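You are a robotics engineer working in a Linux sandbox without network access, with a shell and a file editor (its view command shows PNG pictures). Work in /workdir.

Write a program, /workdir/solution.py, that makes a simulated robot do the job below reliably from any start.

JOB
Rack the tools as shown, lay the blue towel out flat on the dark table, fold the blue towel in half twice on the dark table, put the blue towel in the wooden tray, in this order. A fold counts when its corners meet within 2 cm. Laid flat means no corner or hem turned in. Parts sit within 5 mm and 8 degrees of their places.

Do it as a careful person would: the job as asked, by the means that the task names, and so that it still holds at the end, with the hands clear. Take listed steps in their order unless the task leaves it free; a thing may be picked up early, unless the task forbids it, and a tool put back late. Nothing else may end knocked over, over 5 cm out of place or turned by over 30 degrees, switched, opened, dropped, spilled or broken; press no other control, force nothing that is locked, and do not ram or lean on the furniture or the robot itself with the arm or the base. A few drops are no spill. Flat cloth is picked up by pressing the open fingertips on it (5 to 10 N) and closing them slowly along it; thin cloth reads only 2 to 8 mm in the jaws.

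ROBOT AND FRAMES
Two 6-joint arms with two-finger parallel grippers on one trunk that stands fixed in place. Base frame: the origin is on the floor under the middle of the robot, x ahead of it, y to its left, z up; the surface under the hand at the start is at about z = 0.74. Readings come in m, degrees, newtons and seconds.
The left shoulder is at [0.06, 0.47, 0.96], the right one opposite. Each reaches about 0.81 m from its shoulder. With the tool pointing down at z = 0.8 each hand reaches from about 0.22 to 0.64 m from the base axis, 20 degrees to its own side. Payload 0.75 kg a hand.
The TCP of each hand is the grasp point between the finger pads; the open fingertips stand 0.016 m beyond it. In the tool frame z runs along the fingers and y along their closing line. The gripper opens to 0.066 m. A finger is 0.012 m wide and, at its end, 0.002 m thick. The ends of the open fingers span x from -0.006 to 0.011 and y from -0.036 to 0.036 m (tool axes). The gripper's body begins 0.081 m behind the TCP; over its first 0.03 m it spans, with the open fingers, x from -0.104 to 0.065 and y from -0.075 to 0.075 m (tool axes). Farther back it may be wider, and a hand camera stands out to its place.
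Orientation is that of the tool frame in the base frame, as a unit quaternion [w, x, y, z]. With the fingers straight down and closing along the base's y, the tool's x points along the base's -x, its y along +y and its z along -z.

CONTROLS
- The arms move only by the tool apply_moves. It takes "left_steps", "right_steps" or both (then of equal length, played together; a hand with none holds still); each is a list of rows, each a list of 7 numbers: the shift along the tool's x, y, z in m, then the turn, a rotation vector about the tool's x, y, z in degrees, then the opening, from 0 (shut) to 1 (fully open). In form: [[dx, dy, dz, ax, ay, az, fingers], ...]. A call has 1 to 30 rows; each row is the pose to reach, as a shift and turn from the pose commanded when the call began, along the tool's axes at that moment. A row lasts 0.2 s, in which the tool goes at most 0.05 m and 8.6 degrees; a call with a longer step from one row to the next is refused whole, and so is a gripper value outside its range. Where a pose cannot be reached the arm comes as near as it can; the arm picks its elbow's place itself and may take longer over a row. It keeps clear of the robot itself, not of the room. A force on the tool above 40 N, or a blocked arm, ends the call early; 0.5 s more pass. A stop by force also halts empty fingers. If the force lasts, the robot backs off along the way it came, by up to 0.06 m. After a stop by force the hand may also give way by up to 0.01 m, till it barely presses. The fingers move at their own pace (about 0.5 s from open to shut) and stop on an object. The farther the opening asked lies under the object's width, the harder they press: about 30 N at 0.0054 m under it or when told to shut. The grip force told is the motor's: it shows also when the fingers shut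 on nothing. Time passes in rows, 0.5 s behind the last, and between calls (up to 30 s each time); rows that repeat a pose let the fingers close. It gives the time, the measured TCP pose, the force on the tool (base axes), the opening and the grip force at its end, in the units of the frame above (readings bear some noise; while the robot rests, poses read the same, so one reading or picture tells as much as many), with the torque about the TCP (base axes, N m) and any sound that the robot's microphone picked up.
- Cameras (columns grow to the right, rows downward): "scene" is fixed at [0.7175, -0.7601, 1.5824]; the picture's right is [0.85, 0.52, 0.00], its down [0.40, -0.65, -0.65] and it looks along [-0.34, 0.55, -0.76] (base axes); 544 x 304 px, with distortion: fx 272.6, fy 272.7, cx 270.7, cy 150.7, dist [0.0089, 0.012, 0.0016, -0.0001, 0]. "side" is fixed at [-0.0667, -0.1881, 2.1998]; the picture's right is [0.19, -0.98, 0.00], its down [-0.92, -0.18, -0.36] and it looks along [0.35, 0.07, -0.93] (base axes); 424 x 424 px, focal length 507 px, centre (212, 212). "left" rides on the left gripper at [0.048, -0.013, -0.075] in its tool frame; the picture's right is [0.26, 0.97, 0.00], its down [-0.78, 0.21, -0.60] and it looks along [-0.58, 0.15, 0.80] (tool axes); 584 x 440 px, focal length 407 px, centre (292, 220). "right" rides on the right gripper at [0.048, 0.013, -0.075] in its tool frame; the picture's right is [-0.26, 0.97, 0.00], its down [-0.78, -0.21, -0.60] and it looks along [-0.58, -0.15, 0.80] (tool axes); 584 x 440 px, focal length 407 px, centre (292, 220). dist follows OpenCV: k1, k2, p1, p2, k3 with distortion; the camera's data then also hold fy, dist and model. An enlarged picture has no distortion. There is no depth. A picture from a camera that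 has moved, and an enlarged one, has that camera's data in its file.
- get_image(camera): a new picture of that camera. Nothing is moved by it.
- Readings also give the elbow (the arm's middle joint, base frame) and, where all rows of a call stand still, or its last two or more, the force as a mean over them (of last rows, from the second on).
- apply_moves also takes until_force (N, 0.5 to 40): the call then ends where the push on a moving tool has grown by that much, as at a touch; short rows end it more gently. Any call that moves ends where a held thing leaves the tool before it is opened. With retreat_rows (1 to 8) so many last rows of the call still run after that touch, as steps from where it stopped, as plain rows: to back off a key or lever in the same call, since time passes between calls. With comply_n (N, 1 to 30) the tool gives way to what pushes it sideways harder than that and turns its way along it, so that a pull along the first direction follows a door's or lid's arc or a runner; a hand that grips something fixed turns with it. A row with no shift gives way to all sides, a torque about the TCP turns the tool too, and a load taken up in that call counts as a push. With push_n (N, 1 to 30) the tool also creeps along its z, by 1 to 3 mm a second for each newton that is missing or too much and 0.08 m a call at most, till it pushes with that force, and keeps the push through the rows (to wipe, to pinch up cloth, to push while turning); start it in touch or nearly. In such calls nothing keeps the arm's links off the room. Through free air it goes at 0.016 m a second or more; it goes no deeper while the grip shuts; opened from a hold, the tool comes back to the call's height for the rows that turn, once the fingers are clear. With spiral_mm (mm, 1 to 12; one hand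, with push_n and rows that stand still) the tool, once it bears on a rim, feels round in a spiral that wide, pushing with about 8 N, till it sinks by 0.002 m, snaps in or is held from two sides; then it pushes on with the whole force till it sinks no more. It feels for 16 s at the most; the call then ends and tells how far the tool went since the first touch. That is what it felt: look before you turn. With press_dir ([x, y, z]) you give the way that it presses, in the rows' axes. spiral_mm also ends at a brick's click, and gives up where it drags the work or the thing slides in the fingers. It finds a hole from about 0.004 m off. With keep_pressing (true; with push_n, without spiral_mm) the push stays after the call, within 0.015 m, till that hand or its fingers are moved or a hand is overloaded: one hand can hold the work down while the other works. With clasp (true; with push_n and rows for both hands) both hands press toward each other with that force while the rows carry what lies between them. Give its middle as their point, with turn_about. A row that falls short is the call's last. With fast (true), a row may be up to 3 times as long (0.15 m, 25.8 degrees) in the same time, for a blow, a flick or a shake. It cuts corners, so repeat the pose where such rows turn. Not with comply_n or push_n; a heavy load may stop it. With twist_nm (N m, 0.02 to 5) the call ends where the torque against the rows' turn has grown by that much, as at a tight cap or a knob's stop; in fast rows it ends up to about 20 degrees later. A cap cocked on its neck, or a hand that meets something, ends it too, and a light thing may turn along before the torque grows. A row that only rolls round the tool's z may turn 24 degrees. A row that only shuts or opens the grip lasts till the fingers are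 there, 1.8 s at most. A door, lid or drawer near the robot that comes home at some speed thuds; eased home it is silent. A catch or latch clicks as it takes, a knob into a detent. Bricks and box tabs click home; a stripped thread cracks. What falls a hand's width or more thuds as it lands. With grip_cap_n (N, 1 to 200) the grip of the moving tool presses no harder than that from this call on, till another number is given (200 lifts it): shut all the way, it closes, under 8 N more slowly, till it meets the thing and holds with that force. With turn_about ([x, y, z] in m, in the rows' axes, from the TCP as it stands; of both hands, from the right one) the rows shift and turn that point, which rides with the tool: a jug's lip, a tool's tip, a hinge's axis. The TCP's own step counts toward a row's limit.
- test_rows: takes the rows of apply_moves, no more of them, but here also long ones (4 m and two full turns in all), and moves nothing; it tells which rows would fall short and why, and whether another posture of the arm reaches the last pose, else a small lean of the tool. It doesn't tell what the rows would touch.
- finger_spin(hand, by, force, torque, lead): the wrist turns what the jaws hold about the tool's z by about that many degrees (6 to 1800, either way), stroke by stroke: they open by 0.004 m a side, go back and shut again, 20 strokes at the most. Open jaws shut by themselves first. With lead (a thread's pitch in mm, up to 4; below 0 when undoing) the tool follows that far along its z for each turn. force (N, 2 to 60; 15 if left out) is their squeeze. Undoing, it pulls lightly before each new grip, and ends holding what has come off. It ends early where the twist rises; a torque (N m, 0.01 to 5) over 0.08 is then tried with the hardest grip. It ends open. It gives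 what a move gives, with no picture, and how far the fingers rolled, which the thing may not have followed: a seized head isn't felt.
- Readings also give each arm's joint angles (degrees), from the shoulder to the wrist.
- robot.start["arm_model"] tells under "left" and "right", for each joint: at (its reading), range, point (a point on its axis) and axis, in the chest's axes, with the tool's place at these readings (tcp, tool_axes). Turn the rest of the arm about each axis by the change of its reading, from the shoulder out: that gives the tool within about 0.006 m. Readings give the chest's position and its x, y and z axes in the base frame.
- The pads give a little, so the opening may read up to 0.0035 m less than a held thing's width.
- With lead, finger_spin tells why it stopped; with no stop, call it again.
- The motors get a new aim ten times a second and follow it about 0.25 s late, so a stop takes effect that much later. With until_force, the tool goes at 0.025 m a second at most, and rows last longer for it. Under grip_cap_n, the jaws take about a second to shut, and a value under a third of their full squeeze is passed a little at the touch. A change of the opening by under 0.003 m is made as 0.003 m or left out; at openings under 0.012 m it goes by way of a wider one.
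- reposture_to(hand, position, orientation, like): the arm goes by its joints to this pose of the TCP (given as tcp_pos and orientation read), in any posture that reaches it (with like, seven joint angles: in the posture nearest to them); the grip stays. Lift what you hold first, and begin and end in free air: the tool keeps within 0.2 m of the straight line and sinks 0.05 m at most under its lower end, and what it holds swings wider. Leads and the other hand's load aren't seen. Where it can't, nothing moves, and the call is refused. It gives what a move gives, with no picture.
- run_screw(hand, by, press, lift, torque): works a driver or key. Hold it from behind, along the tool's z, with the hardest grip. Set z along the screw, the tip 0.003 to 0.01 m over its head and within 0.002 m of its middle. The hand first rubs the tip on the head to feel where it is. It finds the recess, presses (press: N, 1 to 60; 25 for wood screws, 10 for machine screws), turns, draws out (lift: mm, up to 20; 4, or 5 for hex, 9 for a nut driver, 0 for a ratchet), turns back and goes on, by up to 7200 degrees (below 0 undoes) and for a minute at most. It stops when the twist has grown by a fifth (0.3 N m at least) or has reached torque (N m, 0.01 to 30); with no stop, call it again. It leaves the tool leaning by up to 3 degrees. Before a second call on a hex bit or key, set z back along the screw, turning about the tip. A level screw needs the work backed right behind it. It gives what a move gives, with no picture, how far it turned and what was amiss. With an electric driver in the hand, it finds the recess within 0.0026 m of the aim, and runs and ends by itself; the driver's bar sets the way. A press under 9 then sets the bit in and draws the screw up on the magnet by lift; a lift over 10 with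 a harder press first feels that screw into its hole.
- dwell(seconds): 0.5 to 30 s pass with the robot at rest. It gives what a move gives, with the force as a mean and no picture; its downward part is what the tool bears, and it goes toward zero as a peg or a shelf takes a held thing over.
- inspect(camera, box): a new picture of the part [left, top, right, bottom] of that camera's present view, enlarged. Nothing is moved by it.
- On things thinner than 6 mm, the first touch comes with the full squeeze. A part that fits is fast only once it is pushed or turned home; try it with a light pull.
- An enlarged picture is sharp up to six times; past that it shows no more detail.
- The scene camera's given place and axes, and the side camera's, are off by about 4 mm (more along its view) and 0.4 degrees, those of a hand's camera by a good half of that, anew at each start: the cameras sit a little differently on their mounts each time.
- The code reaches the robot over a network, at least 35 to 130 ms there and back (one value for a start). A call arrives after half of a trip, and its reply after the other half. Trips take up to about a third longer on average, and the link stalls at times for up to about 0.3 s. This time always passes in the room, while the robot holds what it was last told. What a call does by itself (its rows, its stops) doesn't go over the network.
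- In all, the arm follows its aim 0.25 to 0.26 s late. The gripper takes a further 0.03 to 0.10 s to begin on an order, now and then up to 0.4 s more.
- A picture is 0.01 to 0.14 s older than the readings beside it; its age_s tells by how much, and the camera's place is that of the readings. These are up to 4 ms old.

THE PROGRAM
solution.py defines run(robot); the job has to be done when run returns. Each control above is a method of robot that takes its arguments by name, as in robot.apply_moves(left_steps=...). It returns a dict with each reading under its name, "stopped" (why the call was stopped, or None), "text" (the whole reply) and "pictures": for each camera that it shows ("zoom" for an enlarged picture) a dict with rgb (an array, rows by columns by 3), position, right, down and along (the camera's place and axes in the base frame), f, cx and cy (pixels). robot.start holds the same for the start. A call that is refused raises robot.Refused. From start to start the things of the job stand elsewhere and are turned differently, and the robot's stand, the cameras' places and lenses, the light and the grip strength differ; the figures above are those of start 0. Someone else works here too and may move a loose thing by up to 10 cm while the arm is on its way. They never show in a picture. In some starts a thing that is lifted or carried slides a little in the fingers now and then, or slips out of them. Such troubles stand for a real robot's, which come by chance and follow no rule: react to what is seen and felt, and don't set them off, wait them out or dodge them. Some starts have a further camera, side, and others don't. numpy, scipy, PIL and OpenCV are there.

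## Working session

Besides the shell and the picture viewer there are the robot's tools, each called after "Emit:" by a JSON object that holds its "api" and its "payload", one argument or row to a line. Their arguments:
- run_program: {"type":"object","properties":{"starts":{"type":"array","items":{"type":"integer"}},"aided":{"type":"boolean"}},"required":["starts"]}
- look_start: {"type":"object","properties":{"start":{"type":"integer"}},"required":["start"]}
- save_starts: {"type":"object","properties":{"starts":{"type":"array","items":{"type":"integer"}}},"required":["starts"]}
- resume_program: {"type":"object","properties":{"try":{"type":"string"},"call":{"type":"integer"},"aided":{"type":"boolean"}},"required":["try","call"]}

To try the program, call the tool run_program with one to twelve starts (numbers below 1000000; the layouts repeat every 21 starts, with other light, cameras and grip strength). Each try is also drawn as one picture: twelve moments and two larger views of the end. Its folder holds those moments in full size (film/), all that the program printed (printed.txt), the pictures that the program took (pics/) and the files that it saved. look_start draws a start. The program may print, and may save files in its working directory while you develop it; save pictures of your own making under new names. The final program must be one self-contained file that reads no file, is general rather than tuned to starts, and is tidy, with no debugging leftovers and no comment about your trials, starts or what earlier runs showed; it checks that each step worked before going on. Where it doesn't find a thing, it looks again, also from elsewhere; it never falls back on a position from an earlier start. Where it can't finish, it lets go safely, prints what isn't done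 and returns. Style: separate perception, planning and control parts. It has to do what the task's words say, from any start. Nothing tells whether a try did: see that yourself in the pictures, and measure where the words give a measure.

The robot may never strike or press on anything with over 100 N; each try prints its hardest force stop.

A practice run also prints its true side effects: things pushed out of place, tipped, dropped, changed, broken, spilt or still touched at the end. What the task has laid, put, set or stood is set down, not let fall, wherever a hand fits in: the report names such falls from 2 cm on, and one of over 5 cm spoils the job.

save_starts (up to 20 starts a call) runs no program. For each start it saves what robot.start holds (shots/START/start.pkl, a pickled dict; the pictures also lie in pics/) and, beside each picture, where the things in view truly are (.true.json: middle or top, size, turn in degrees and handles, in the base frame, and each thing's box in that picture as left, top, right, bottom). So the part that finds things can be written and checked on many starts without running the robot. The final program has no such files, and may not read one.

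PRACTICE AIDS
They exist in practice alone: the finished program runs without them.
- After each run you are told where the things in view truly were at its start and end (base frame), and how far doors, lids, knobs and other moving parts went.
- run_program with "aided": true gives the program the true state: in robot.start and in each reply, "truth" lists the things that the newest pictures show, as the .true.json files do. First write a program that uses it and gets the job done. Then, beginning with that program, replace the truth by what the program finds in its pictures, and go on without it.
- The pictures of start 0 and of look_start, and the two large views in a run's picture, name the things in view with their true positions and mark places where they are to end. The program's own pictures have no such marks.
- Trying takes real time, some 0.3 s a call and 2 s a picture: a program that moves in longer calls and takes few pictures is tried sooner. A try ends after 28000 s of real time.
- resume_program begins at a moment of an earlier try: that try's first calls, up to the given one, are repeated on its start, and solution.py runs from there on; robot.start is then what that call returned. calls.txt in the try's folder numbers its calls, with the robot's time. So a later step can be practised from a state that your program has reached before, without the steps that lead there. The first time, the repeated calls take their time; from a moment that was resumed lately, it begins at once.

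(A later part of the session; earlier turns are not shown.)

View /workdir/view/b.png

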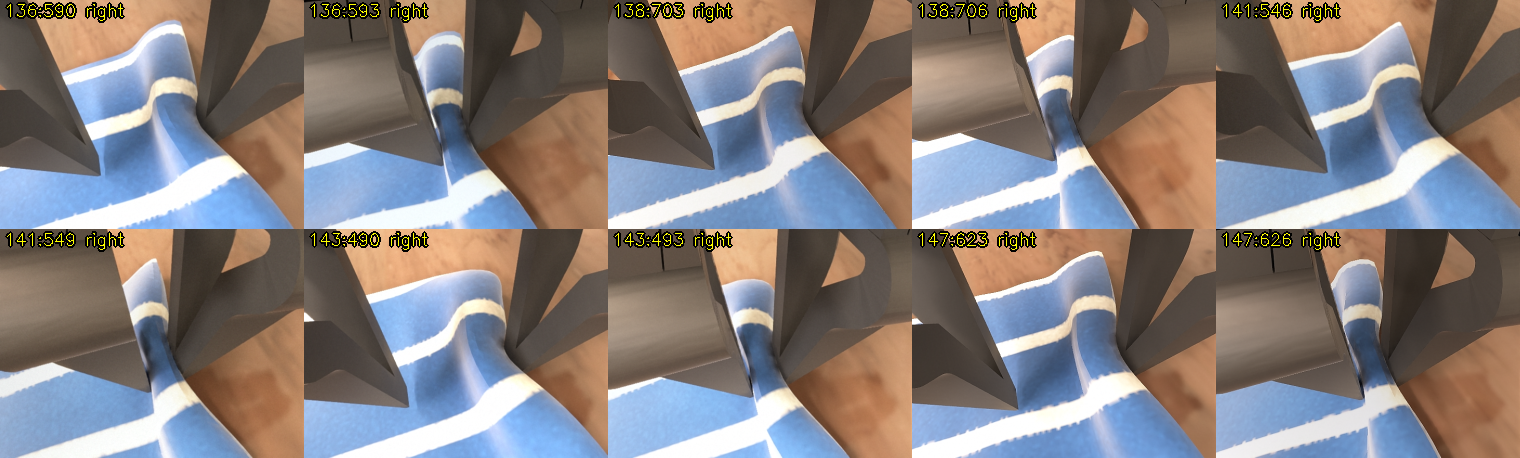

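View /workdir/view/a.png

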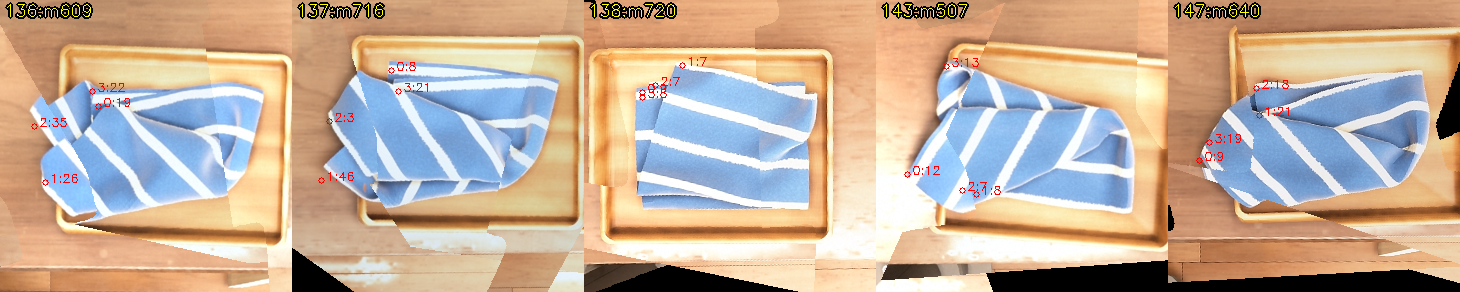

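```bash
cd /workdir; cp -r src src_072; grep -n -i "jigger" runs/072_start139/o.txt | cut -c1-220 | head -30; echo ----; grep -n "TURN_UP\|CLOSE_IN\|LEAST_PACKET\|PACKET_SQUEEZE" src/*.py src_070/*.py src_071/*.py; echo; sed -n '/def take_packet/,/def fold_and_store/p' src/r_towel.py
```

```text
4:[27 27s] seek jigger (np.float64(1.13), array([0.4079, 0.4675, 0.74  ]))
124:[171 208s] seek jigger (np.float64(1.1), array([0.4079, 0.4671, 0.74  ]))
125:[175 215s] seek jigger (np.float64(1.07), array([0.4081, 0.467 , 0.74  ]))
126:[179 222s] seek jigger (np.float64(1.14), array([0.4078, 0.4672, 0.74  ]))
127:[183 229s] seek jigger (np.float64(1.09), array([0.4081, 0.4669, 0.74  ]))
128:[187 235s] seek jigger (np.float64(1.1), array([0.4078, 0.4671, 0.74  ]))
129:[191 242s] seek jigger (np.float64(1.15), array([0.408, 0.467, 0.74 ]))
130:[195 248s] seek jigger (np.float64(1.1), array([0.408, 0.467, 0.74 ]))
131:[195 248s] TROUBLE the jigger cannot be brought to its place ['_run_code', '<module>', 'run', 'main', 'rack']
132:[195 248s] FAIL jigger the jigger cannot be brought to its place
----
src/h_towel_plan.py:8:TURN_UP = ((0.007, 0.0, 0.066), (-0.007, -0.001, 0.048), (-0.021, 0.018, 0.040), (-0.032, 0.028, 0.040), (-0.022, 0.017, 0.050),
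src/h_towel_plan.py:10:CLOSE_IN = (-0.034, 0.005, 0.014)
src/h_towel_plan.py:11:LEAST_PACKET, LEAST_PACKET_PLEAT = 0.00275, 0.0056  # the readings of jaws that hold all layers of the folded towel: as they lie, and in a pleat
src/h_towel_plan.py:17:CLOTH_SQUEEZE, PACKET_SQUEEZE = 15.0, 20.0
src/h_towel_plan.py:134:    for pinch in pinch_choices(planner, edge + (TURN_UP[0][0] - MAX_OPENING / 2) * outward, -outward, slack=0.0, other=False):
src/h_towel_plan.py:136:        postures, ease = zip(*(planner.usable(packet_pose(axes, edge, outward, CLOTH_Z, *station)) for station in (*TURN_UP, CLOSE_IN)))
src/r_towel.py:518:        for station in TURN_UP[1:]:
src/r_towel.py:521:        self.body.sweep("right", packet_pose(start.R, edge, outward, floor, *CLOSE_IN), CLOSE_IN[2])
src/r_towel.py:522:        self.body.set_grips({"right": 0.0}, 3, grip_cap_n=PACKET_SQUEEZE)
src/r_towel.py:525:        if arm.width < (LEAST_PACKET if stands_up else LEAST_PACKET_PLEAT):
src_070/h_towel_plan.py:8:TURN_UP = ((0.007, 0.0, 0.066), (-0.007, -0.001, 0.048), (-0.021, 0.018, 0.040), (-0.032, 0.028, 0.040), (-0.027, 0.003, 0.048), (-0.034, 0.006, 0.014))
src_070/h_towel_plan.py:14:CLOTH_SQUEEZE, PACKET_SQUEEZE = 15.0, 20.0
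src_070/h_towel_plan.py:131:    for pinch in pinch_choices(planner, edge + (TURN_UP[0][0] - MAX_OPENING / 2) * outward, -outward, slack=0.0, other=False):
src_070/h_towel_plan.py:133:        postures, ease = zip(*(planner.usable(packet_pose(axes, edge, outward, CLOTH_Z, *station)) for station in TURN_UP))
src_070/r_towel.py:505:        for station in TURN_UP[1:]:
src_070/r_towel.py:508:        self.body.set_grips({"right": 0.0}, 3, grip_cap_n=PACKET_SQUEEZE)
src_071/h_towel_plan.py:8:TURN_UP = ((0.007, 0.0, 0.066), (-0.007, -0.001, 0.048), (-0.021, 0.018, 0.040), (-0.032, 0.028, 0.040), (-0.022, 0.017, 0.050), (-0.018, 0.003, 0.055))
src_071/h_towel_plan.py:9:CLOSE_IN = ((-0.028, 0.003, 0.046), (-0.034, 0.006, 0.014))
src_071/h_towel_plan.py:16:CLOTH_SQUEEZE, PACKET_SQUEEZE = 15.0, 20.0
src_071/h_towel_plan.py:133:    for pinch in pinch_choices(planner, edge + (TURN_UP[0][0] - MAX_OPENING / 2) * outward, -outward, slack=0.0, other=False):
src_071/h_towel_plan.py:135:        postures, ease = zip(*(planner.usable(packet_pose(axes, edge, outward, CLOTH_Z, *station)) for station in TURN_UP + CLOSE_IN))
src_071/r_towel.py:516:        for station in TURN_UP[1:]:
src_071/r_towel.py:518:            if station[0] < -.017 and station != TURN_UP[2]: self.body.look("right")  #DEV
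src_071/r_towel.py:519:        for station in CLOSE_IN:
src_071/r_towel.py:522:                self.body.set_grips({"right": CLOSE_IN[0][2]}, 3)
src_071/r_towel.py:524:        self.body.set_grips({"right": 0.0}, 3, grip_cap_n=PACKET_SQUEEZE)

    def take_packet(self, towel):
        """Take the middle of the second fold with all its layers. Returns the way out through it.

        The outer finger turns the fold up and goes down again. Either the fold stays standing, and the jaws close on both faces
        of the packet, or it follows the finger, and all layers arch into a pleat.
        """
        box, arm = towel.box, self.arms["right"]
        outward = box.axes[0] * np.sign(box.axes[0][0])
        edge = towel.edge_from(towel.middle_line(box.centre + (box.size[0] / 2 - 0.03) * outward, across(outward)), outward)
        edge = edge + next(self.packet_shifts) * across(outward)
        self.park("left")
        start = self.hover(plan_packet_grip(self.planners["right"], edge, outward), MAX_OPENING)["right"]
        step = way_to_edge(self.body.look("right"), edge, outward, STAGE_HEIGHTS[3]) or 0.0
        note('packet edge', edge, step, round(np.degrees(np.arccos(-start.R[2, 2]))))  #DEV
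        edge, start = edge + step * outward, shifted(start, step * outward)
        self.body.settle({"right": raised(start, 0.028)})
        self.touch_down({"right": start}, 4.0)
        floor = CLOTH_Z + arm.pose.p[2] - start.p[2]
        miss(self.body, 'right', start)  #DEV
        for station in TURN_UP[1:]:
            self.body.sweep("right", packet_pose(start.R, edge, outward, floor, *station), station[2])
        stands_up = cloth_on_finger(self.body.look("right"), arm.width, outward)
        self.body.sweep("right", packet_pose(start.R, edge, outward, floor, *CLOSE_IN), CLOSE_IN[2])
        self.body.set_grips({"right": 0.0}, 3, grip_cap_n=PACKET_SQUEEZE)
        self.tighten(["right"])
        self.body.look("right");note('scooped', arm.width, arm.squeeze, stands_up, corners(self.body.robot), spread_of(self.body.robot))  #DEV
        if arm.width < (LEAST_PACKET if stands_up else LEAST_PACKET_PLEAT):
            raise Slip
        return outward

    def find_tray(self):
        """The inside of the tray, from a new look at it."""
        if not self.things.sight_again("tray"):
            raise Trouble("the tray is not found")
        pose = self.things.poses["tray"]
        note('tray', told(self.body, 'tray', pose))  #DEV
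        return Rectangle(pose.p[:2], pose.R[:2, :2].T, TRAY_INSIDE)

    def into_tray(self, towel):
        """Take the folded towel by its fold and draw it over the rim into the tray."""
        tray = self.find_tray()
        outward, way = self.take_packet(towel), -tray.axes[0] * np.sign(tray.axes[0][1])
        self.made, self.place = 4, tray.centre
        hang = self.hoist(TOWEL_LONG / 2 - 0.01, turned=wrap(bearing(way) - bearing(outward)), upright=True)
        stations = [(tray.centre + along * way, height) for along, height in TRAY_PATH]
        self.bring(hang, stations[0], speed=0.15, hold=4)
        note('tray', self.arms['right'].width, corners_now(self), spread_of(self.body.robot))  #DEV
        self.bring(hang, *stations[1:], speed=0.10)
        self.lower(["right"], 0.008, 0.008 * way, TABLE_Z + 0.008)
        note('tray', corners_now(self), spread_of(self.body.robot))  #DEV
        self.let_go(["right"])

    def confirmed(self, towel, leeway):
        """How many of the steps the map shows to hold, of those that were made."""
        if self.made == 4 and towel.is_folded(2, -LEFTWARD, leeway) and towel.lies_in(self.find_tray()):
            return 4
        if self.made >= 3 and towel.is_folded(2, AHEAD, leeway):
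            return 3
        if self.made >= 2 and towel.is_folded(1, AHEAD, leeway):
            return 2
        return int(self.made == 1 and towel.unevenness() <= 1.0)

    def fold_and_store(self):
```

```bash
cd /workdir; cat src/z_job.py; cat tools/build.sh; grep -n "#DEV" src/*.py | cut -c1-200; wc -l src/*.py
```

```text
# ======================================================================================
# The job
# ======================================================================================

class Job:
    """The steps in their order; each begins only when the one before it is seen to hold."""

    def __init__(self, robot):
        self.body = Body(robot)
        robot.body = self.body; cv2.setNumThreads(1)  #DEV
        self.things = Things(self.body)
        self.racking, self.towel = Racking(self.body, self.things), TowelWork(self.body, self.things)

    def look_round(self):
        views = survey(self.body)
        pickle.dump({h: self.body.models[h].errors for h in HANDS}, open('/workdir/cal/%s.pkl' % hashlib_key(None), 'wb'))  #DEV
        self.racking.note_rests()
        self.towel.note_place(views)
        if "stand" in self.things.search(list(SHAPES), views):
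            raise Trouble("the tool stand is not found")

    def work(self):
        self.look_round()
        for name in PARTS:
            self.racking.rack(name)
        note('RACKED', *[seated(self.body, n) for n in PARTS])  #DEV
        self.towel.fold_and_store()

    def clear_hands(self):
        """Put down whatever is still held, and take the hands away."""
        with suppress(Slip, Trouble):
            self.racking.free_hand()
        with suppress(Slip, Trouble):
            self.towel.set_down()
        with suppress(Trouble):
            self.towel.park(*HANDS)

    def undone(self):
        return ["rack the " + name for name in PARTS if name not in self.racking.racked] + list(TOWEL_STEPS[self.towel.done:])


def run(robot):
    job = Job(robot)
    try:
        job.work()
    except Trouble as trouble:
        print("Stopped:", trouble)
    finally:
        job.clear_hands()
        print("Not done: " + "; ".join(job.undone()) if job.undone() else "The job is done.")
#!/bin/bash
cd /workdir; (echo 'import os;os.environ["OMP_NUM_THREADS"]=os.environ["OPENBLAS_NUM_THREADS"]="1"'; cat src/*.py exp/dev.py exp/dev2.py exp/dev3.py "$@") > solution.py; python3 -m py_compile solution.py
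python3 tools/lint.py solution.py; echo -n 0 > exp/counter
src/a_geometry.py:48:    def __init__(self, *a): super().__init__(*a); note('TROUBLE', *a, [x.name for x in traceback.extract_stack()][-6:-1])  #DEV
src/e_towel_sight.py:82:    note('finger %.1f' % (np.median(blue[up < 0.018]) / np.percentile(blue[up > 0.030], 25)), blue.mean(1).round().astype(int).tolist())  #DEV
src/e_towel_sight.py:90:    note('covers %.2f of %d' % (cloth.sum() / max(len(cloth), 1), len(cloth)))  #DEV
src/e_towel_sight.py:272:        note('layer %.3f' % np.median(np.abs(shade[4:] - shade[:-4]) * inside[4:] * inside[:-4], -1).max())  #DEV
src/e_towel_sight.py:282:        note('folded', times, ((rectangle_round(rest).size - FOLDED_SIZES[times]) * 1e3).round(), round(misfit(rest, FOLDED_SIZES[times]) * 1e3))  #DEV
src/h_towel_plan.py:162:    note("no hold", places, yaws)  #DEV
src/m_control.py:117:            note('REFUSED', name, refusal)  #DEV
src/m_control.py:231:                miss(self, hand, raised(target, height))  #DEV
src/m_control.py:251:            miss(self, hand, goal, 'push %.0f' % push)  #DEV
src/m_control.py:256:            miss(self, hand, goal, 'eased')  #DEV
src/p_survey.py:65:        note('seek', name, found and (round(found.fit, 2), found.pose.p))  #DEV
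src/p_survey.py:89:        note('again', name, found and round(found.fit, 2))  #DEV
src/q_rack.py:23:        self.log = '%.2f %.2f %.2f' % (self.seen.fit, unmoved, found.fit)  #DEV
src/q_rack.py:61:        note('sight', name, round(found.fit, 2), (found.pose.p - self.poses[name].p) * 1e3)  #DEV
src/q_rack.py:73:            was = hold.held  #DEV
src/q_rack.py:75:            now = hold.held; note('held', hold.log, *(() if now is was else (((now.p + now.R @ hold.pivot - was.p - was.R @ hold.pivot) * 1e3).round(1), to_rotvec(now.R @ was.R.T).rou
src/q_rack.py:101:        note('gripped %.4f fit %.2f' % (arm.width, hold.seen.fit), ((hold.seen.pose.p + hold.seen.pose.R @ part.pivot - hold.held.p - hold.held.R @ part.pivot) * 1e3).round(1), told(
src/q_rack.py:120:        note('stand %.2f %d' % (found.fit, shown), ((found.pose.p - self.poses['stand'].p) * 1e3).round(1), told(self.body, 'stand', found.pose))  #DEV
src/q_rack.py:164:        note('SIDE %.2f %.2f' % (support.fit, foot.fit), 'skew', (skew * 1e3).round(1), 'off', ((foot.pose.p - skew - seat.p) * 1e3).round(1), 'was', ((expected.p - seat.p) * 1e3).ro
src/q_rack.py:191:            self.body.look(hand); note('above', offset(self.body, name))  #DEV
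src/q_rack.py:195:            self.body.look(hand); note('in %.1f' % (left * 1e3), click, offset(self.body, name))  #DEV
src/q_rack.py:248:            note('check %.2f' % found.fit, (off @ self.poses['stand'].R * 1e3).round(1), told(self.body, name, found.pose), 'SEAT', seated(self.body, name))  #DEV
src/q_rack.py:260:        note('== RACK', name, move.hand, move.spin, round(move.cost, 1), 'tilt %.0f' % np.degrees(np.arccos(-move.held.R[2, 2])))  #DEV
src/q_rack.py:268:            note('SLIP', traceback.format_exc().split('\n')[-5].strip(), self.arms[move.hand].width, self.body.robot.truth.get(NAMES[name]))  #DEV
src/r_towel.py:95:        note('MAP', len(towel.views), 'share %.3f misfit %.4f un %.2f' % (towel.share(), misfit(towel.outline, towel.box.size), towel.unevenness()), towel.box.size, [round(c.flaw, 1)
src/r_towel.py:121:        for hand in targets: show(self.body, hand, 'pressed %s' % (self.arms[hand].pose.p - targets[hand].p))  #DEV
src/r_towel.py:124:        note('pinched', *['%s %.1f/%.0f' % (h, self.arms[h].width * 1e3, self.arms[h].squeeze) for h in targets])  #DEV
src/r_towel.py:136:            note('no pinch plan')  #DEV
src/r_towel.py:151:            for hand in targets: self.body.look(hand)  #DEV
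src/r_towel.py:193:            note('LOST')  #DEV
src/r_towel.py:214:            note('stretch', span, gain, longest)  #DEV
src/r_towel.py:236:        note('hung', corners_now(self))  #DEV
src/r_towel.py:238:        note('dipped', corners_now(self))  #DEV
src/r_towel.py:242:        note('down', corners_now(self), [(self.arms[h].fingertip[:2] * 1e3).round() for h in hang.yaws])  #DEV
src/r_towel.py:257:        note('pulled', shifts, corners_now(self))  #DEV
src/r_towel.py:283:        note('hung', start, corners_now(self))  #DEV
src/r_towel.py:286:        note('edge', corners_now(self), [(self.arms[h].fingertip * 1e3).round() for h in hang.yaws])  #DEV
src/r_towel.py:295:                note('far', hand, corner, corners_now(self, False))  #DEV
src/r_towel.py:365:            note('tip', corner, reach, corners(self.body.robot))  #DEV
src/r_towel.py:387:        note('hems', [(h.length, [(e.place, e.flaw) for e in h.ends]) for h in hems])  #DEV
src/r_towel.py:409:        note('spot', self.spot)  #DEV
src/r_towel.py:443:            note('stripe', hand, step, bias)  #DEV
src/r_towel.py:448:        note('gaps', gaps)  #DEV
src/r_towel.py:464:            miss(self.body, near, raised(surface, height));self.body.look(near)  #DEV
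src/r_towel.py:467:            self.body.look(near);note('ridge', *['%s %.1f/%.0f' % (h, a.width * 1e3, a.squeeze) for h, a in self.arms.items()], corners(self.body.robot), spread_of(self.body.robot))
src/r_towel.py:485:        note('edge', far, closed, opened, draw, [round(np.degrees(np.arccos(-t.R[2, 2]))) for t in targets.values()], [round(yaw_of(t.R)) for t in targets.values()])  #DEV
src/r_towel.py:490:        note('surface', (surface.p - targets[near].p)[2])  #DEV
src/r_towel.py:512:        note('packet edge', edge, step, round(np.degrees(np.arccos(-start.R[2, 2]))))  #DEV
src/r_towel.py:517:        miss(self.body, 'right', start)  #DEV
src/r_towel.py:524:        self.body.look("right");note('scooped', arm.width, arm.squeeze, stands_up, corners(self.body.robot), spread_of(self.body.robot))  #DEV
src/r_towel.py:534:        note('tray', told(self.body, 'tray', pose))  #DEV
src/r_towel.py:545:        note('tray', self.arms['right'].width, corners_now(self), spread_of(self.body.robot))  #DEV
src/r_towel.py:548:        note('tray', corners_now(self), spread_of(self.body.robot))  #DEV
src/r_towel.py:569:            note('STAGE', self.made, self.done, towel.box.size, spread_of(self.body.robot))  #DEV
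src/r_towel.py:580:                note('FLAT')  #DEV
src/z_job.py:10:        robot.body = self.body; cv2.setNumThreads(1)  #DEV
src/z_job.py:16:        pickle.dump({h: self.body.models[h].errors for h in HANDS}, open('/workdir/cal/%s.pkl' % hashlib_key(None), 'wb'))  #DEV
src/z_job.py:26:        note('RACKED', *[seated(self.body, n) for n in PARTS])  #DEV
   302 src/a_geometry.py
   224 src/b_views.py
   117 src/c_things.py
   192 src/d_thing_sight.py
   310 src/e_towel_sight.py
   174 src/g_planning.py
   193 src/h_towel_plan.py
    96 src/i_rack_plan.py
   284 src/m_control.py
   109 src/p_survey.py
   289 src/q_rack.py
   589 src/r_towel.py
    50 src/z_job.py
  2929 total
```

```bash
cd /workdir; cat src/i_rack_plan.py; sed -n 250,289p src/q_rack.py; sed -n 1,12p runs/072_start139/o.txt | cut -c1-200; sed -n 110,140p runs/072_start139/o.txt | cut -c1-200; ls -d runs/*start118 runs/*start13 runs/*start34 2>/dev/null; grep -h "RACK jigger\|seek jigger\|seek stand" runs/*start118/o.txt | cut -c1-200
```

```text
# ======================================================================================
# Planning: taking and placing the tools
# ======================================================================================

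# How a part is held: its pivot (own frame) lies on the tool's z, so far beyond the TCP, the first choice being the safer.
# It may turn about the free axis.
# It ends on its support, with its origin so high over that one's, after going down by the depth from where it first fits in.
Part = namedtuple("Part", "pivot beyond width free_axis support height depth clicks")
PARTS = {  # in the leaflet's order
    "shaker": Part((0.0, 0.0, 0.093), (-0.004, 0.004), 0.060, 2, "stand", HOLE_FLOOR, STAND_TOP - HOLE_FLOOR, False),
    "strainer": Part((0.0, 0.0, 0.0425), (0.009,), 0.031, 2, "shaker", 0.090, 0.008, True),
    "cap": Part((0.0, 0.0, 0.0135), (0.009,), 0.035, 2, "strainer", 0.0345, 0.0135, True),
    "jigger": Part((0.0, 0.0, 0.069), (0.0, 0.011), 0.043, 2, "stand", HOLE_FLOOR, STAND_TOP - HOLE_FLOOR, False),
    "muddler": Part((0.0, 0.0, 0.137), (0.0,), 0.025, 2, "stand", HOLE_FLOOR, STAND_TOP - HOLE_FLOOR, False),
    "spoon": Part((0.004, 0.0, SHAFT_Z), (0.011,), SHAFT_WIDTH, 0, "stand", FORK_SADDLE - REST_TOP, FORK_TOP - FORK_SADDLE, False),
}
STACK = ("stand", "shaker", "strainer", "cap")
HOVER = 0.045
PICK_SPARE = 0.009  # between each open finger and the part
IMPOSSIBLE = 1000.0  # a cost

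Move = namedtuple("Move", "hand held spin cost")


def seat_of(name, poses):
    """Where the part is to end, given where its support is."""
    part = PARTS[name]
    support = poses[part.support]
    place = HOLES[name][:2] if name in HOLES else (-0.0015, FORK_Y) if name == "spoon" else (0.0, 0.0)
    return within(support, Pose(at_height(place, part.height), np.eye(3)))


def opening_for(name, spare):
    return min(PARTS[name].width + 2 * spare, MAX_OPENING)


def tool_for(name, pose, held, spin):
    """The tool pose at which the part, held so, has this pose but for the spin about its free axis."""
    part = PARTS[name]
    R = pose.R @ turn(part.free_axis, spin) @ held.R.T
    return Pose(pose.p + pose.R @ part.pivot - R @ (held.p + held.R @ part.pivot), R)


def load_of(name, held):
    """Balls in the tool frame that cover the held part."""
    shape = SHAPES[name]
    if PARTS[name].free_axis == 2:
        balls = np.array([(0.0, 0.0, z, shape.radius_at(z) + 0.003) for z in np.linspace(0.008, shape.height - 0.008, 6)])
    else:
        balls = np.array([(x, 0.0, SHAFT_Z, 0.012) for x in np.linspace(-0.085, 0.085, 9)])
    return np.column_stack([held.p + balls[:, :3] @ held.R.T, balls[:, 3]])


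def ways_to_hold(name):
    """Poses that the part may have in the tool frame, each with a cost."""
    part = PARTS[name]
    for (rank, beyond), tilt, flip in product(enumerate(part.beyond), np.arange(-24.0, 55.0, 6.0), (0.0,) if part.free_axis == 2 else (0.0, 180.0)):
        R = attitude(flip, tilt).T
        yield Pose(beyond * UP - R @ part.pivot, R), abs(tilt) / 20 + 2.0 * rank


def best_spin(planner, name, pose, held, spare):
    """The spin at which the hand has most room and ease at the pose and over it, and its cost."""
    spins = np.arange(-180.0, 180.0, 7.5) if PARTS[name].free_axis == 2 else np.arange(-15.0, 16.0, 3.0)
    tools = tool_for(name, pose, held, spins)
    heights = np.linspace(0.0, HOVER + 0.005, 3)[:, None, None]
    q, ease = planner.usable(Pose(tools.p + heights * UP, np.broadcast_to(tools.R, (3,) + tools.R.shape)))
    gap = planner.clearance(q, opening_for(name, spare), below(name), touch_table=True, other=False, loaded=False).min(0)
    ease, bend = ease.min(0), planner.model.bend(q).min(0)
    cost = (np.maximum(0.018 - gap, 0.0) / 0.008) ** 2 + (np.maximum(50.0 - bend, 0.0) / 15) ** 2
    cost += 0.15 * np.maximum(12.0 - ease, 0.0) + np.abs(q[0, :, 5]) / 200 + (spins / 10) ** 2 * (PARTS[name].free_axis != 2)
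    lack = np.maximum(1000.0 * (0.002 - gap), -ease)
    cost += np.where(lack > 0.0, IMPOSSIBLE * (1.0 + lack), 0.0)
    return spins[np.argmin(cost)], cost.min()


def below(name):
    """The part and what it is stacked on: the hand comes close to these by design."""
    return STACK[1:STACK.index(name) + 1] if name in STACK else (name,)


def placing_spin(planner, name, seat, held):
    return best_spin(planner, name, seat, held, 0.005)


def plan_move(planners, name, start, seat):
    """The best way for one hand to bring the part from its start to the seat; None if there is none."""
    moves = []
    for (hand, planner), (held, cost) in product(planners.items(), ways_to_hold(name)):
        placing = placing_spin(planner, name, seat, held)[1]
        if placing < IMPOSSIBLE:
            spin, picking = best_spin(planner, name, start, held, PICK_SPARE)
            moves.append(Move(hand, held, spin, cost + placing + picking))
    return min((move for move in moves if move.cost < IMPOSSIBLE), key=lambda move: move.cost, default=None)


                self.things.put(name, found.pose)
                return True
            if lying and found.fit > 0.6:
                self.things.put(name, found.pose)
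                self.askew = True
        self.racked.remove(name)
        return False

    def try_move(self, name, move):
        """Whether the part is in its seat after this move."""
        note('== RACK', name, move.hand, move.spin, round(move.cost, 1), 'tilt %.0f' % np.degrees(np.arccos(-move.held.R[2, 2])))  #DEV
        try:
            self.stand_back(OTHER[move.hand])
            self.pick(name, move)
            if self.insert(self.hold):
                self.let_go(self.hold)
                return self.is_seated(name, move.hand)
        except (Slip, Trouble):
            note('SLIP', traceback.format_exc().split('\n')[-5].strip(), self.arms[move.hand].width, self.body.robot.truth.get(NAMES[name]))  #DEV
            if self.hold is None and self.arms[move.hand].grip == 0:
                self.body.set_grips({move.hand: MAX_OPENING})
                self.rise(move.hand, HOVER)
        over_seat = length((self.arms[move.hand].pose.p - seat_of(name, self.poses).p)[:2]) < 0.04
        may_have_fallen_in = self.has_lost_part() and over_seat and not PARTS[name].clicks
        self.free_hand()
        return may_have_fallen_in and self.is_seated(name, move.hand)

    def rack(self, name):
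        """Bring the part to its seat."""
        for _ in range(7):
            if name not in self.poses and self.things.search([name], []):
                raise Trouble("the %s is not found" % name)
            move = plan_move(self.planners, name, self.poses[name], seat_of(name, self.poses))
            if move and self.try_move(name, move):
                return
            if not (move and self.askew and name in self.poses):
                self.askew = False
                self.things.relocate(name, self.poses[name].p if name in self.poses else self.arms[move.hand].pose.p)
        raise Trouble("the %s cannot be brought to its place" % name)

[27 27s] seek stand (np.float64(1.49), array([0.5802, 0.1064, 0.74  ]))
[27 27s] seek shaker (np.float64(1.05), array([0.4413, 0.3585, 0.74  ]))
[27 27s] seek strainer (np.float64(0.86), array([0.4218, 0.0622, 0.74  ]))
[27 27s] seek jigger (np.float64(1.13), array([0.4079, 0.4675, 0.74  ]))
[27 27s] seek muddler (np.float64(1.05), array([0.4194, 0.2172, 0.74  ]))
[27 27s] seek spoon (np.float64(0.61), array([0.3235, 0.1738, 0.74  ]))
[27 27s] seek cap (np.float64(1.05), array([0.5686, 0.3746, 0.74  ]))
[27 27s] seek leaflet (np.float64(1.15), array([0.7933, 0.142 , 0.74  ]))
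[27 27s] seek tray (np.float64(1.3), array([ 0.3727, -0.4453,  0.74  ]))
[27 27s] == RACK shaker left -15.0 0.7 tilt 12
[29 61s] sight shaker 1.31 [0.0403 0.1527 0.    ]
[31 62s] sight shaker 1.29 [ 0.1767 -0.2403  0.    ]
[153 188s]   miss [ 2.  -0.1  1.1] [0.2 0.  0.1] F [ 1. -0.  2.] 
[154 190s]   miss [ 0.8 -0.3 -1. ] [-0.2 -0.2  0.1] F [ 9. -6.  0.] 
[155 191s]   miss [-0.5 -0.   0.7] [ 0.   0.1 -0.1] F [-0.  1. -3.] 
[156 191s] above [ 0. -1.] foot 0.891 tilt 0/0
[157 192s]   miss [-0.7 -1.8 13. ] [-0.1 -0.  -0.1] F [ 1. -0.  2.] push 0
[158 193s]   miss [-0.2  0.9  7.9] [-0.1 -0.1  0. ] F [ 0. -1.  2.] push 0
[159 194s]   miss [-0.3 -0.   2.4] [0.  0.1 0.1] F [ 0. -0.  2.] push 0
[160 195s]   miss [ 1.  -0.5  0.3] [-0.2 -0.3 -0.1] F [ 1. -0.  3.] push 2
[161 196s]   miss [ 0.8 -0.2  0. ] [-0.2 -0.3 -0.1] F [-3.  2.  6.] push 3
[162 197s]    ! {'heard': 'snap'}
[162 197s]   miss [-0.2  0.4 -1.2] [ 0.  0. -0.] F [-4.  3.  5.] push 4
[163 198s]   miss [-0.1  0.4 -1.2] [ 0.  0. -0.] F [1. 0. 4.] eased
[164 198s] in -1.2 True [0. 0.] foot 0.872 tilt 0/0
[167 201s] check 0.94 [-1.  -0.2  0. ] est-true [-3.9 -7.3 -0.1] tilt 0.0/0 SEAT [0.8 1.5] foot 0.872 tilt 0
[171 208s] seek jigger (np.float64(1.1), array([0.4079, 0.4671, 0.74  ]))
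[175 215s] seek jigger (np.float64(1.07), array([0.4081, 0.467 , 0.74  ]))
[179 222s] seek jigger (np.float64(1.14), array([0.4078, 0.4672, 0.74  ]))
[183 229s] seek jigger (np.float64(1.09), array([0.4081, 0.4669, 0.74  ]))
[187 235s] seek jigger (np.float64(1.1), array([0.4078, 0.4671, 0.74  ]))
[191 242s] seek jigger (np.float64(1.15), array([0.408, 0.467, 0.74 ]))
[195 248s] seek jigger (np.float64(1.1), array([0.408, 0.467, 0.74 ]))
[195 248s] TROUBLE the jigger cannot be brought to its place ['_run_code', '<module>', 'run', 'main', 'rack']
[195 248s] FAIL jigger the jigger cannot be brought to its place
[196 252s] == RACK muddler left -97.5 3.4 tilt 48
[199 259s] sight muddler 0.0 [ 0.0011 -0.0021  0.    ]
[199 259s] SLIP ~~~~~~~~~~^^^^^^^^^^^^^^^^^^^^^^^^^^^^^^^^^^^ 0.043 {'name': 'walnut muddler', 'centre': [0.423, 0.222, 0.816], 'size': [0.03, 0.03, 0.152], 'yaw': 30.0, 'tilt': 0, 'foot_top_z': [0.74
[203 266s] seek muddler (np.float64(1.08), array([0.4191, 0.2173, 0.74  ]))
[203 266s] == RACK muddler left -97.5 3.4 tilt 48
[205 270s] sight muddler 0.45 [0.1257 0.0291 0.    ]
[207 271s] sight muddler 0.62 [-0.334   0.1893  0.    ]
[208 272s]   miss [-0.1 -0.2  0.2] [-0.1 -0.   0. ] F [0. 0. 1.] 
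runs/004_start13
runs/038_start13
runs/039_start13
runs/040_start13
runs/070_start118
[27 26s] seek stand (np.float64(1.42), array([0.5807, 0.1068, 0.74  ]))
[27 26s] seek jigger (np.float64(1.04), array([0.4084, 0.4683, 0.74  ]))
[155 188s] == RACK jigger left 0.0 11.4 tilt 54
[162 198s] seek jigger (np.float64(1.03), array([0.4084, 0.4676, 0.74  ]))
[162 198s] == RACK jigger left 0.0 11.4 tilt 54
[192 233s] seek jigger (np.float64(0.36), array([0.6932, 0.0956, 0.74  ]))
[192 233s] seek jigger (np.float64(0.36), array([0.6933, 0.0956, 0.74  ]))
[194 238s] seek jigger (np.float64(0.23), array([0.6028, 0.2983, 0.74  ]))
[194 238s] seek jigger (np.float64(0.36), array([0.6933, 0.0956, 0.74  ]))
[196 242s] seek jigger (np.float64(0.14), array([0.4693, 0.5712, 0.74  ]))
[196 242s] seek jigger (np.float64(0.36), array([0.6933, 0.0956, 0.74  ]))
[198 246s] seek jigger (np.float64(0.65), array([0.6783, 0.0213, 0.74  ]))
[202 254s] seek jigger (np.float64(0.09), array([0.6936, 0.0928, 0.74  ]))
[202 254s] seek jigger (np.float64(0.2), array([0.6226, 0.1815, 0.74  ]))
[204 259s] seek jigger (np.float64(0.28), array([0.6391, 0.281 , 0.74  ]))
[204 259s] seek jigger (np.float64(0.2), array([0.6226, 0.1815, 0.74  ]))
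[206 263s] seek jigger (np.float64(0.14), array([0.4691, 0.5715, 0.74  ]))
[206 263s] seek jigger (np.float64(0.2), array([0.6226, 0.1815, 0.74  ]))
[208 267s] seek jigger (np.float64(0.68), array([0.6787, 0.0209, 0.74  ]))
[212 274s] seek jigger (np.float64(0.09), array([0.6939, 0.0926, 0.74  ]))
[212 274s] seek jigger (np.float64(0.19), array([0.6203, 0.1824, 0.74  ]))
[214 279s] seek jigger (np.float64(0.27), array([0.6382, 0.2813, 0.74  ]))
[214 279s] seek jigger (np.float64(0.19), array([0.6203, 0.1824, 0.74  ]))
[216 283s] seek jigger (np.float64(0.21), array([0.6812, 0.3382, 0.74  ]))
[216 283s] seek jigger (np.float64(0.19), array([0.6203, 0.1824, 0.74  ]))
[218 288s] seek jigger (np.float64(0.7), array([0.6783, 0.0215, 0.74  ]))
[222 295s] seek jigger (np.float64(0.08), array([0.6941, 0.0926, 0.74  ]))
[222 295s] seek jigger (np.float64(0.19), array([0.6198, 0.1827, 0.74  ]))
[224 300s] seek jigger (np.float64(0.28), array([0.6023, 0.299 , 0.74  ]))
[224 300s] seek jigger (np.float64(0.2), array([0.6009, 0.344 , 0.74  ]))
[226 304s] seek jigger (np.float64(0.22), array([0.6706, 0.3444, 0.74  ]))
[226 304s] seek jigger (np.float64(0.19), array([0.6198, 0.1827, 0.74  ]))
[228 308s] seek jigger (np.float64(0.3), array([0.5054, 0.2124, 0.74  ]))
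[228 308s] seek jigger (np.float64(0.3), array([0.5054, 0.2124, 0.74  ]))
[230 312s] seek jigger (np.float64(0.15), array([0.6174, 0.194 , 0.74  ]))
[230 312s] seek jigger (np.float64(0.14), array([0.4693, 0.5704, 0.74  ]))
[232 317s] seek jigger (np.float64(0.25), array([0.414 , 0.1818, 0.74  ]))
[232 317s] seek jigger (np.float64(0.14), array([0.4693, 0.5704, 0.74  ]))
[234 321s] seek jigger (np.float64(0.25), array([ 0.6883, -0.0707,  0.74  ]))
[234 321s] seek jigger (np.float64(0.14), array([0.4693, 0.5704, 0.74  ]))
[236 326s] seek jigger (np.float64(0.15), array([0.2778, 0.5766, 0.74  ]))
[236 326s] seek jigger (np.float64(0.15), array([0.3781, 0.2359, 0.74  ]))
[238 330s] seek jigger (np.float64(0.13), array([0.4728, 0.5801, 0.74  ]))
[238 330s] seek jigger (np.float64(0.15), array([0.3781, 0.2359, 0.74  ]))
[240 335s] seek jigger (np.float64(0.27), array([0.4815, 0.1653, 0.74  ]))
[240 335s] seek jigger (np.float64(0.16), array([0.4335, 0.2447, 0.74  ]))
[242 340s] seek jigger (np.float64(0.18), array([0.4653, 0.2216, 0.74  ]))
[242 340s] seek jigger (np.float64(0.11), array([ 0.69  , -0.0707,  0.74  ]))
[244 345s] seek jigger (np.float64(0.23), array([0.3911, 0.2332, 0.74  ]))
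[244 345s] seek jigger (np.float64(0.11), array([ 0.69  , -0.0707,  0.74  ]))
[246 349s] seek jigger (np.float64(0.26), array([ 0.688 , -0.0706,  0.74  ]))
[246 349s] seek jigger (np.float64(0.15), array([ 0.6884, -0.0704,  0.74  ]))
```

```bash
cd /workdir; sed -n 1,40p src/h_towel_plan.py; sed -n 560,589p src/r_towel.py; grep -n "TIME_LIMIT\|check_time" src/*.py; sed -n 1,50p src/a_geometry.py
```

```text
# ======================================================================================
# Planning: where and how to work the towel
# ======================================================================================

PINCH_OPENING = 0.056
PACKET_LEAN = 11.0  # of the hand that turns up the second fold, toward its outer finger
# Its way in that, and in closing in on the fold: how far outside the edge the outer fingertip is, how high, and the opening.
TURN_UP = ((0.007, 0.0, 0.066), (-0.007, -0.001, 0.048), (-0.021, 0.018, 0.040), (-0.032, 0.028, 0.040), (-0.022, 0.017, 0.050),
           (-0.018, 0.003, 0.055), (-0.028, 0.003, 0.046))
CLOSE_IN = (-0.034, 0.005, 0.014)
LEAST_PACKET, LEAST_PACKET_PLEAT = 0.00275, 0.0056  # the readings of jaws that hold all layers of the folded towel: as they lie, and in a pleat
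RIDGE_READING = (0.003, 0.008)  # of jaws with both layers of the strip's ridge in them
LEAST_PLEAT, LEAST_DOUBLE_PLEAT = 0.001, 0.0024  # the readings of a pinch that has any cloth, and both layers of the strip
FIRST_FOLD_X = 0.445
# The way of the hand that lays the folded towel in the tray: how far beyond the tray's middle, and how high.
TRAY_PATH = ((-0.32, 0.225), (-0.16, 0.18), (-0.09, 0.16), (-0.03, 0.11), (0.025, 0.055), (0.062, 0.028))
CLOTH_SQUEEZE, PACKET_SQUEEZE = 15.0, 20.0
TIP_DEPTH = 0.040  # from a tip of the cloth to the middle of a pinch that closes toward it
SIDE_INSET, HEM_INSET = 0.022, 0.036  # from the short and the long edge to the middle of a pinch at a true corner
FINGER_HALF_WIDTH = 0.005
FOLD_INSET, OPEN_INSET = 0.012, 0.018  # from the strip's closed and its open edge to the pinches that make the second fold
RIDGE_DRAWS = (0.040, 0.032, 0.024)  # so far the pinch at the closed edge is drawn outward, which raises the ridge at the open one
RIDGE_HEIGHTS = ((0.018, 0.013), (0.034, 0.013), (0.048, 0.010))  # of that pinch and of the other hand's fingertips, for each try
TOP_SHORTER = (0.002, 0.0035)  # each fold lies so far from the middle, toward the half that comes to lie on top
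TILT_CREEP = 0.00012  # for each degree of tilt, pressed fingers end so much farther out
BEFORE_TABLE = TABLE_FRONT - 0.04  # cloth that hangs here is wiped straight by the table's edge as it is drawn on
AHEAD, LEFTWARD = np.eye(2)

# A posture on the cloth, and the side (along the tool's y) of the inner finger.
Pinch = namedtuple("Pinch", "posture inner cost")
# The yaws of the hands that hold the cloth, the way from the right one to the left, how far the cloth hangs down,
# and whether the two tips of each hand are to stay level.
Hang = namedtuple("Hang", "yaws apart drop upright")


def beyond_reach(planner, places, reach):
    return np.maximum(length(places - planner.model.shoulder[:2]) - reach, 0.0)


def plan_lane(planners, room):

    def fold_and_store(self):
        """Do the steps in their order. If a map shows that one has gone wrong, or one fails time after time, the towel is spread anew."""
        steps = {1: self.fold_sheet, 2: self.fold_strip, 3: self.into_tray}
        leeway, failures = 0.0, 0
        self.choose_spot()
        while True:
            towel = self.map_towel()
            self.done = self.confirmed(towel, leeway)
            note('STAGE', self.made, self.done, towel.box.size, spread_of(self.body.robot))  #DEV
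            if self.done == len(TOWEL_STEPS):
                return
            self.body.check_time()
            stuck = self.done in steps and failures >= STEP_TRIES[self.done]
            if stuck:
                self.choose_spot()
            if stuck or self.done == 0:
                leeway += 0.0007 * (self.made > 1)
                self.made = self.done = failures = 0
                towel, self.done = self.spread(towel, stuck), 1
                note('FLAT')  #DEV
            self.made = self.done
            try:
                steps[self.done](towel)
                failures = 0
            except (Slip, Trouble):
                failures += 1
            self.set_down()


src/m_control.py:5:TIME_LIMIT = 2000.0  # no new attempt is begun after so many seconds
src/m_control.py:134:    def check_time(self):
src/m_control.py:135:        if self.reply["t"] > TIME_LIMIT:
src/r_towel.py:415:            self.body.check_time()
src/r_towel.py:572:            self.body.check_time()
"""Rack the bar tools as the leaflet shows, then spread, fold and put away the blue towel.

Parts: geometry and kinematics, perception, planning, control, and the job itself.
Lengths are in metres, angles in degrees unless a name says otherwise, places in the base frame.
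"""
from collections import namedtuple
from contextlib import suppress
from itertools import cycle, permutations, product

import cv2
import numpy as np
from scipy import ndimage
from scipy.spatial.transform import Rotation

# ======================================================================================
# Geometry and kinematics
# ======================================================================================

HANDS = ("left", "right")
OTHER = {"left": "right", "right": "left"}
SIDE = {"left": 1.0, "right": -1.0}
TABLE_Z = 0.74
TABLE_FRONT = 0.26
UP = np.array([0.0, 0.0, 1.0])
FINGERS_DOWN = np.diag([-1.0, 1.0, -1.0])
MAX_OPENING = 0.066
TIP_LENGTH = 0.016
CAMERA_PLACE = {"left": np.array([0.0477, -0.0125, -0.075]), "right": np.array([0.0477, 0.0125, -0.075])}

FINGERTIP = np.array([0.003, 0.0, TIP_LENGTH])
PATH_POINTS = 33

# Balls (x, y, z, radius) in the tool frame; a finger's y counts outward from its pad.
FINGER_BALLS = np.array([[-0.002, 0.001, 0.013, 0.003], [0.008, 0.001, 0.013, 0.003], [-0.004, 0.003, 0.0, 0.005],
                         [0.009, 0.003, 0.0, 0.005], [-0.008, 0.006, -0.018, 0.007], [0.013, 0.006, -0.018, 0.007],
                         [-0.012, 0.010, -0.040, 0.010], [0.020, 0.010, -0.040, 0.010], [-0.010, 0.012, -0.064, 0.014],
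                         [0.012, 0.012, -0.064, 0.014]])
GRIPPER_BALLS = np.array([[x, y, -0.096, 0.018] for x in (-0.012, 0.012) for y in np.linspace(-0.06, 0.06, 6)]
                         + [[0.054, y, -0.085, 0.014] for y in (-0.012, 0.012)]
                         + [[0.036, 0.0, -0.090, 0.014], [-0.080, 0.0, -0.113, 0.031], [-0.048, 0.0, -0.122, 0.022],
                            [0.0, 0.0, -0.125, 0.036], [0.0, 0.0, -0.160, 0.044], [0.0, 0.0, -0.200, 0.046]])

Pose = namedtuple("Pose", "p R")


class Trouble(Exception):
    """A step did not work, and no way is left to put it right."""
    def __init__(self, *a): super().__init__(*a); note('TROUBLE', *a, [x.name for x in traceback.extract_stack()][-6:-1])  #DEV
```

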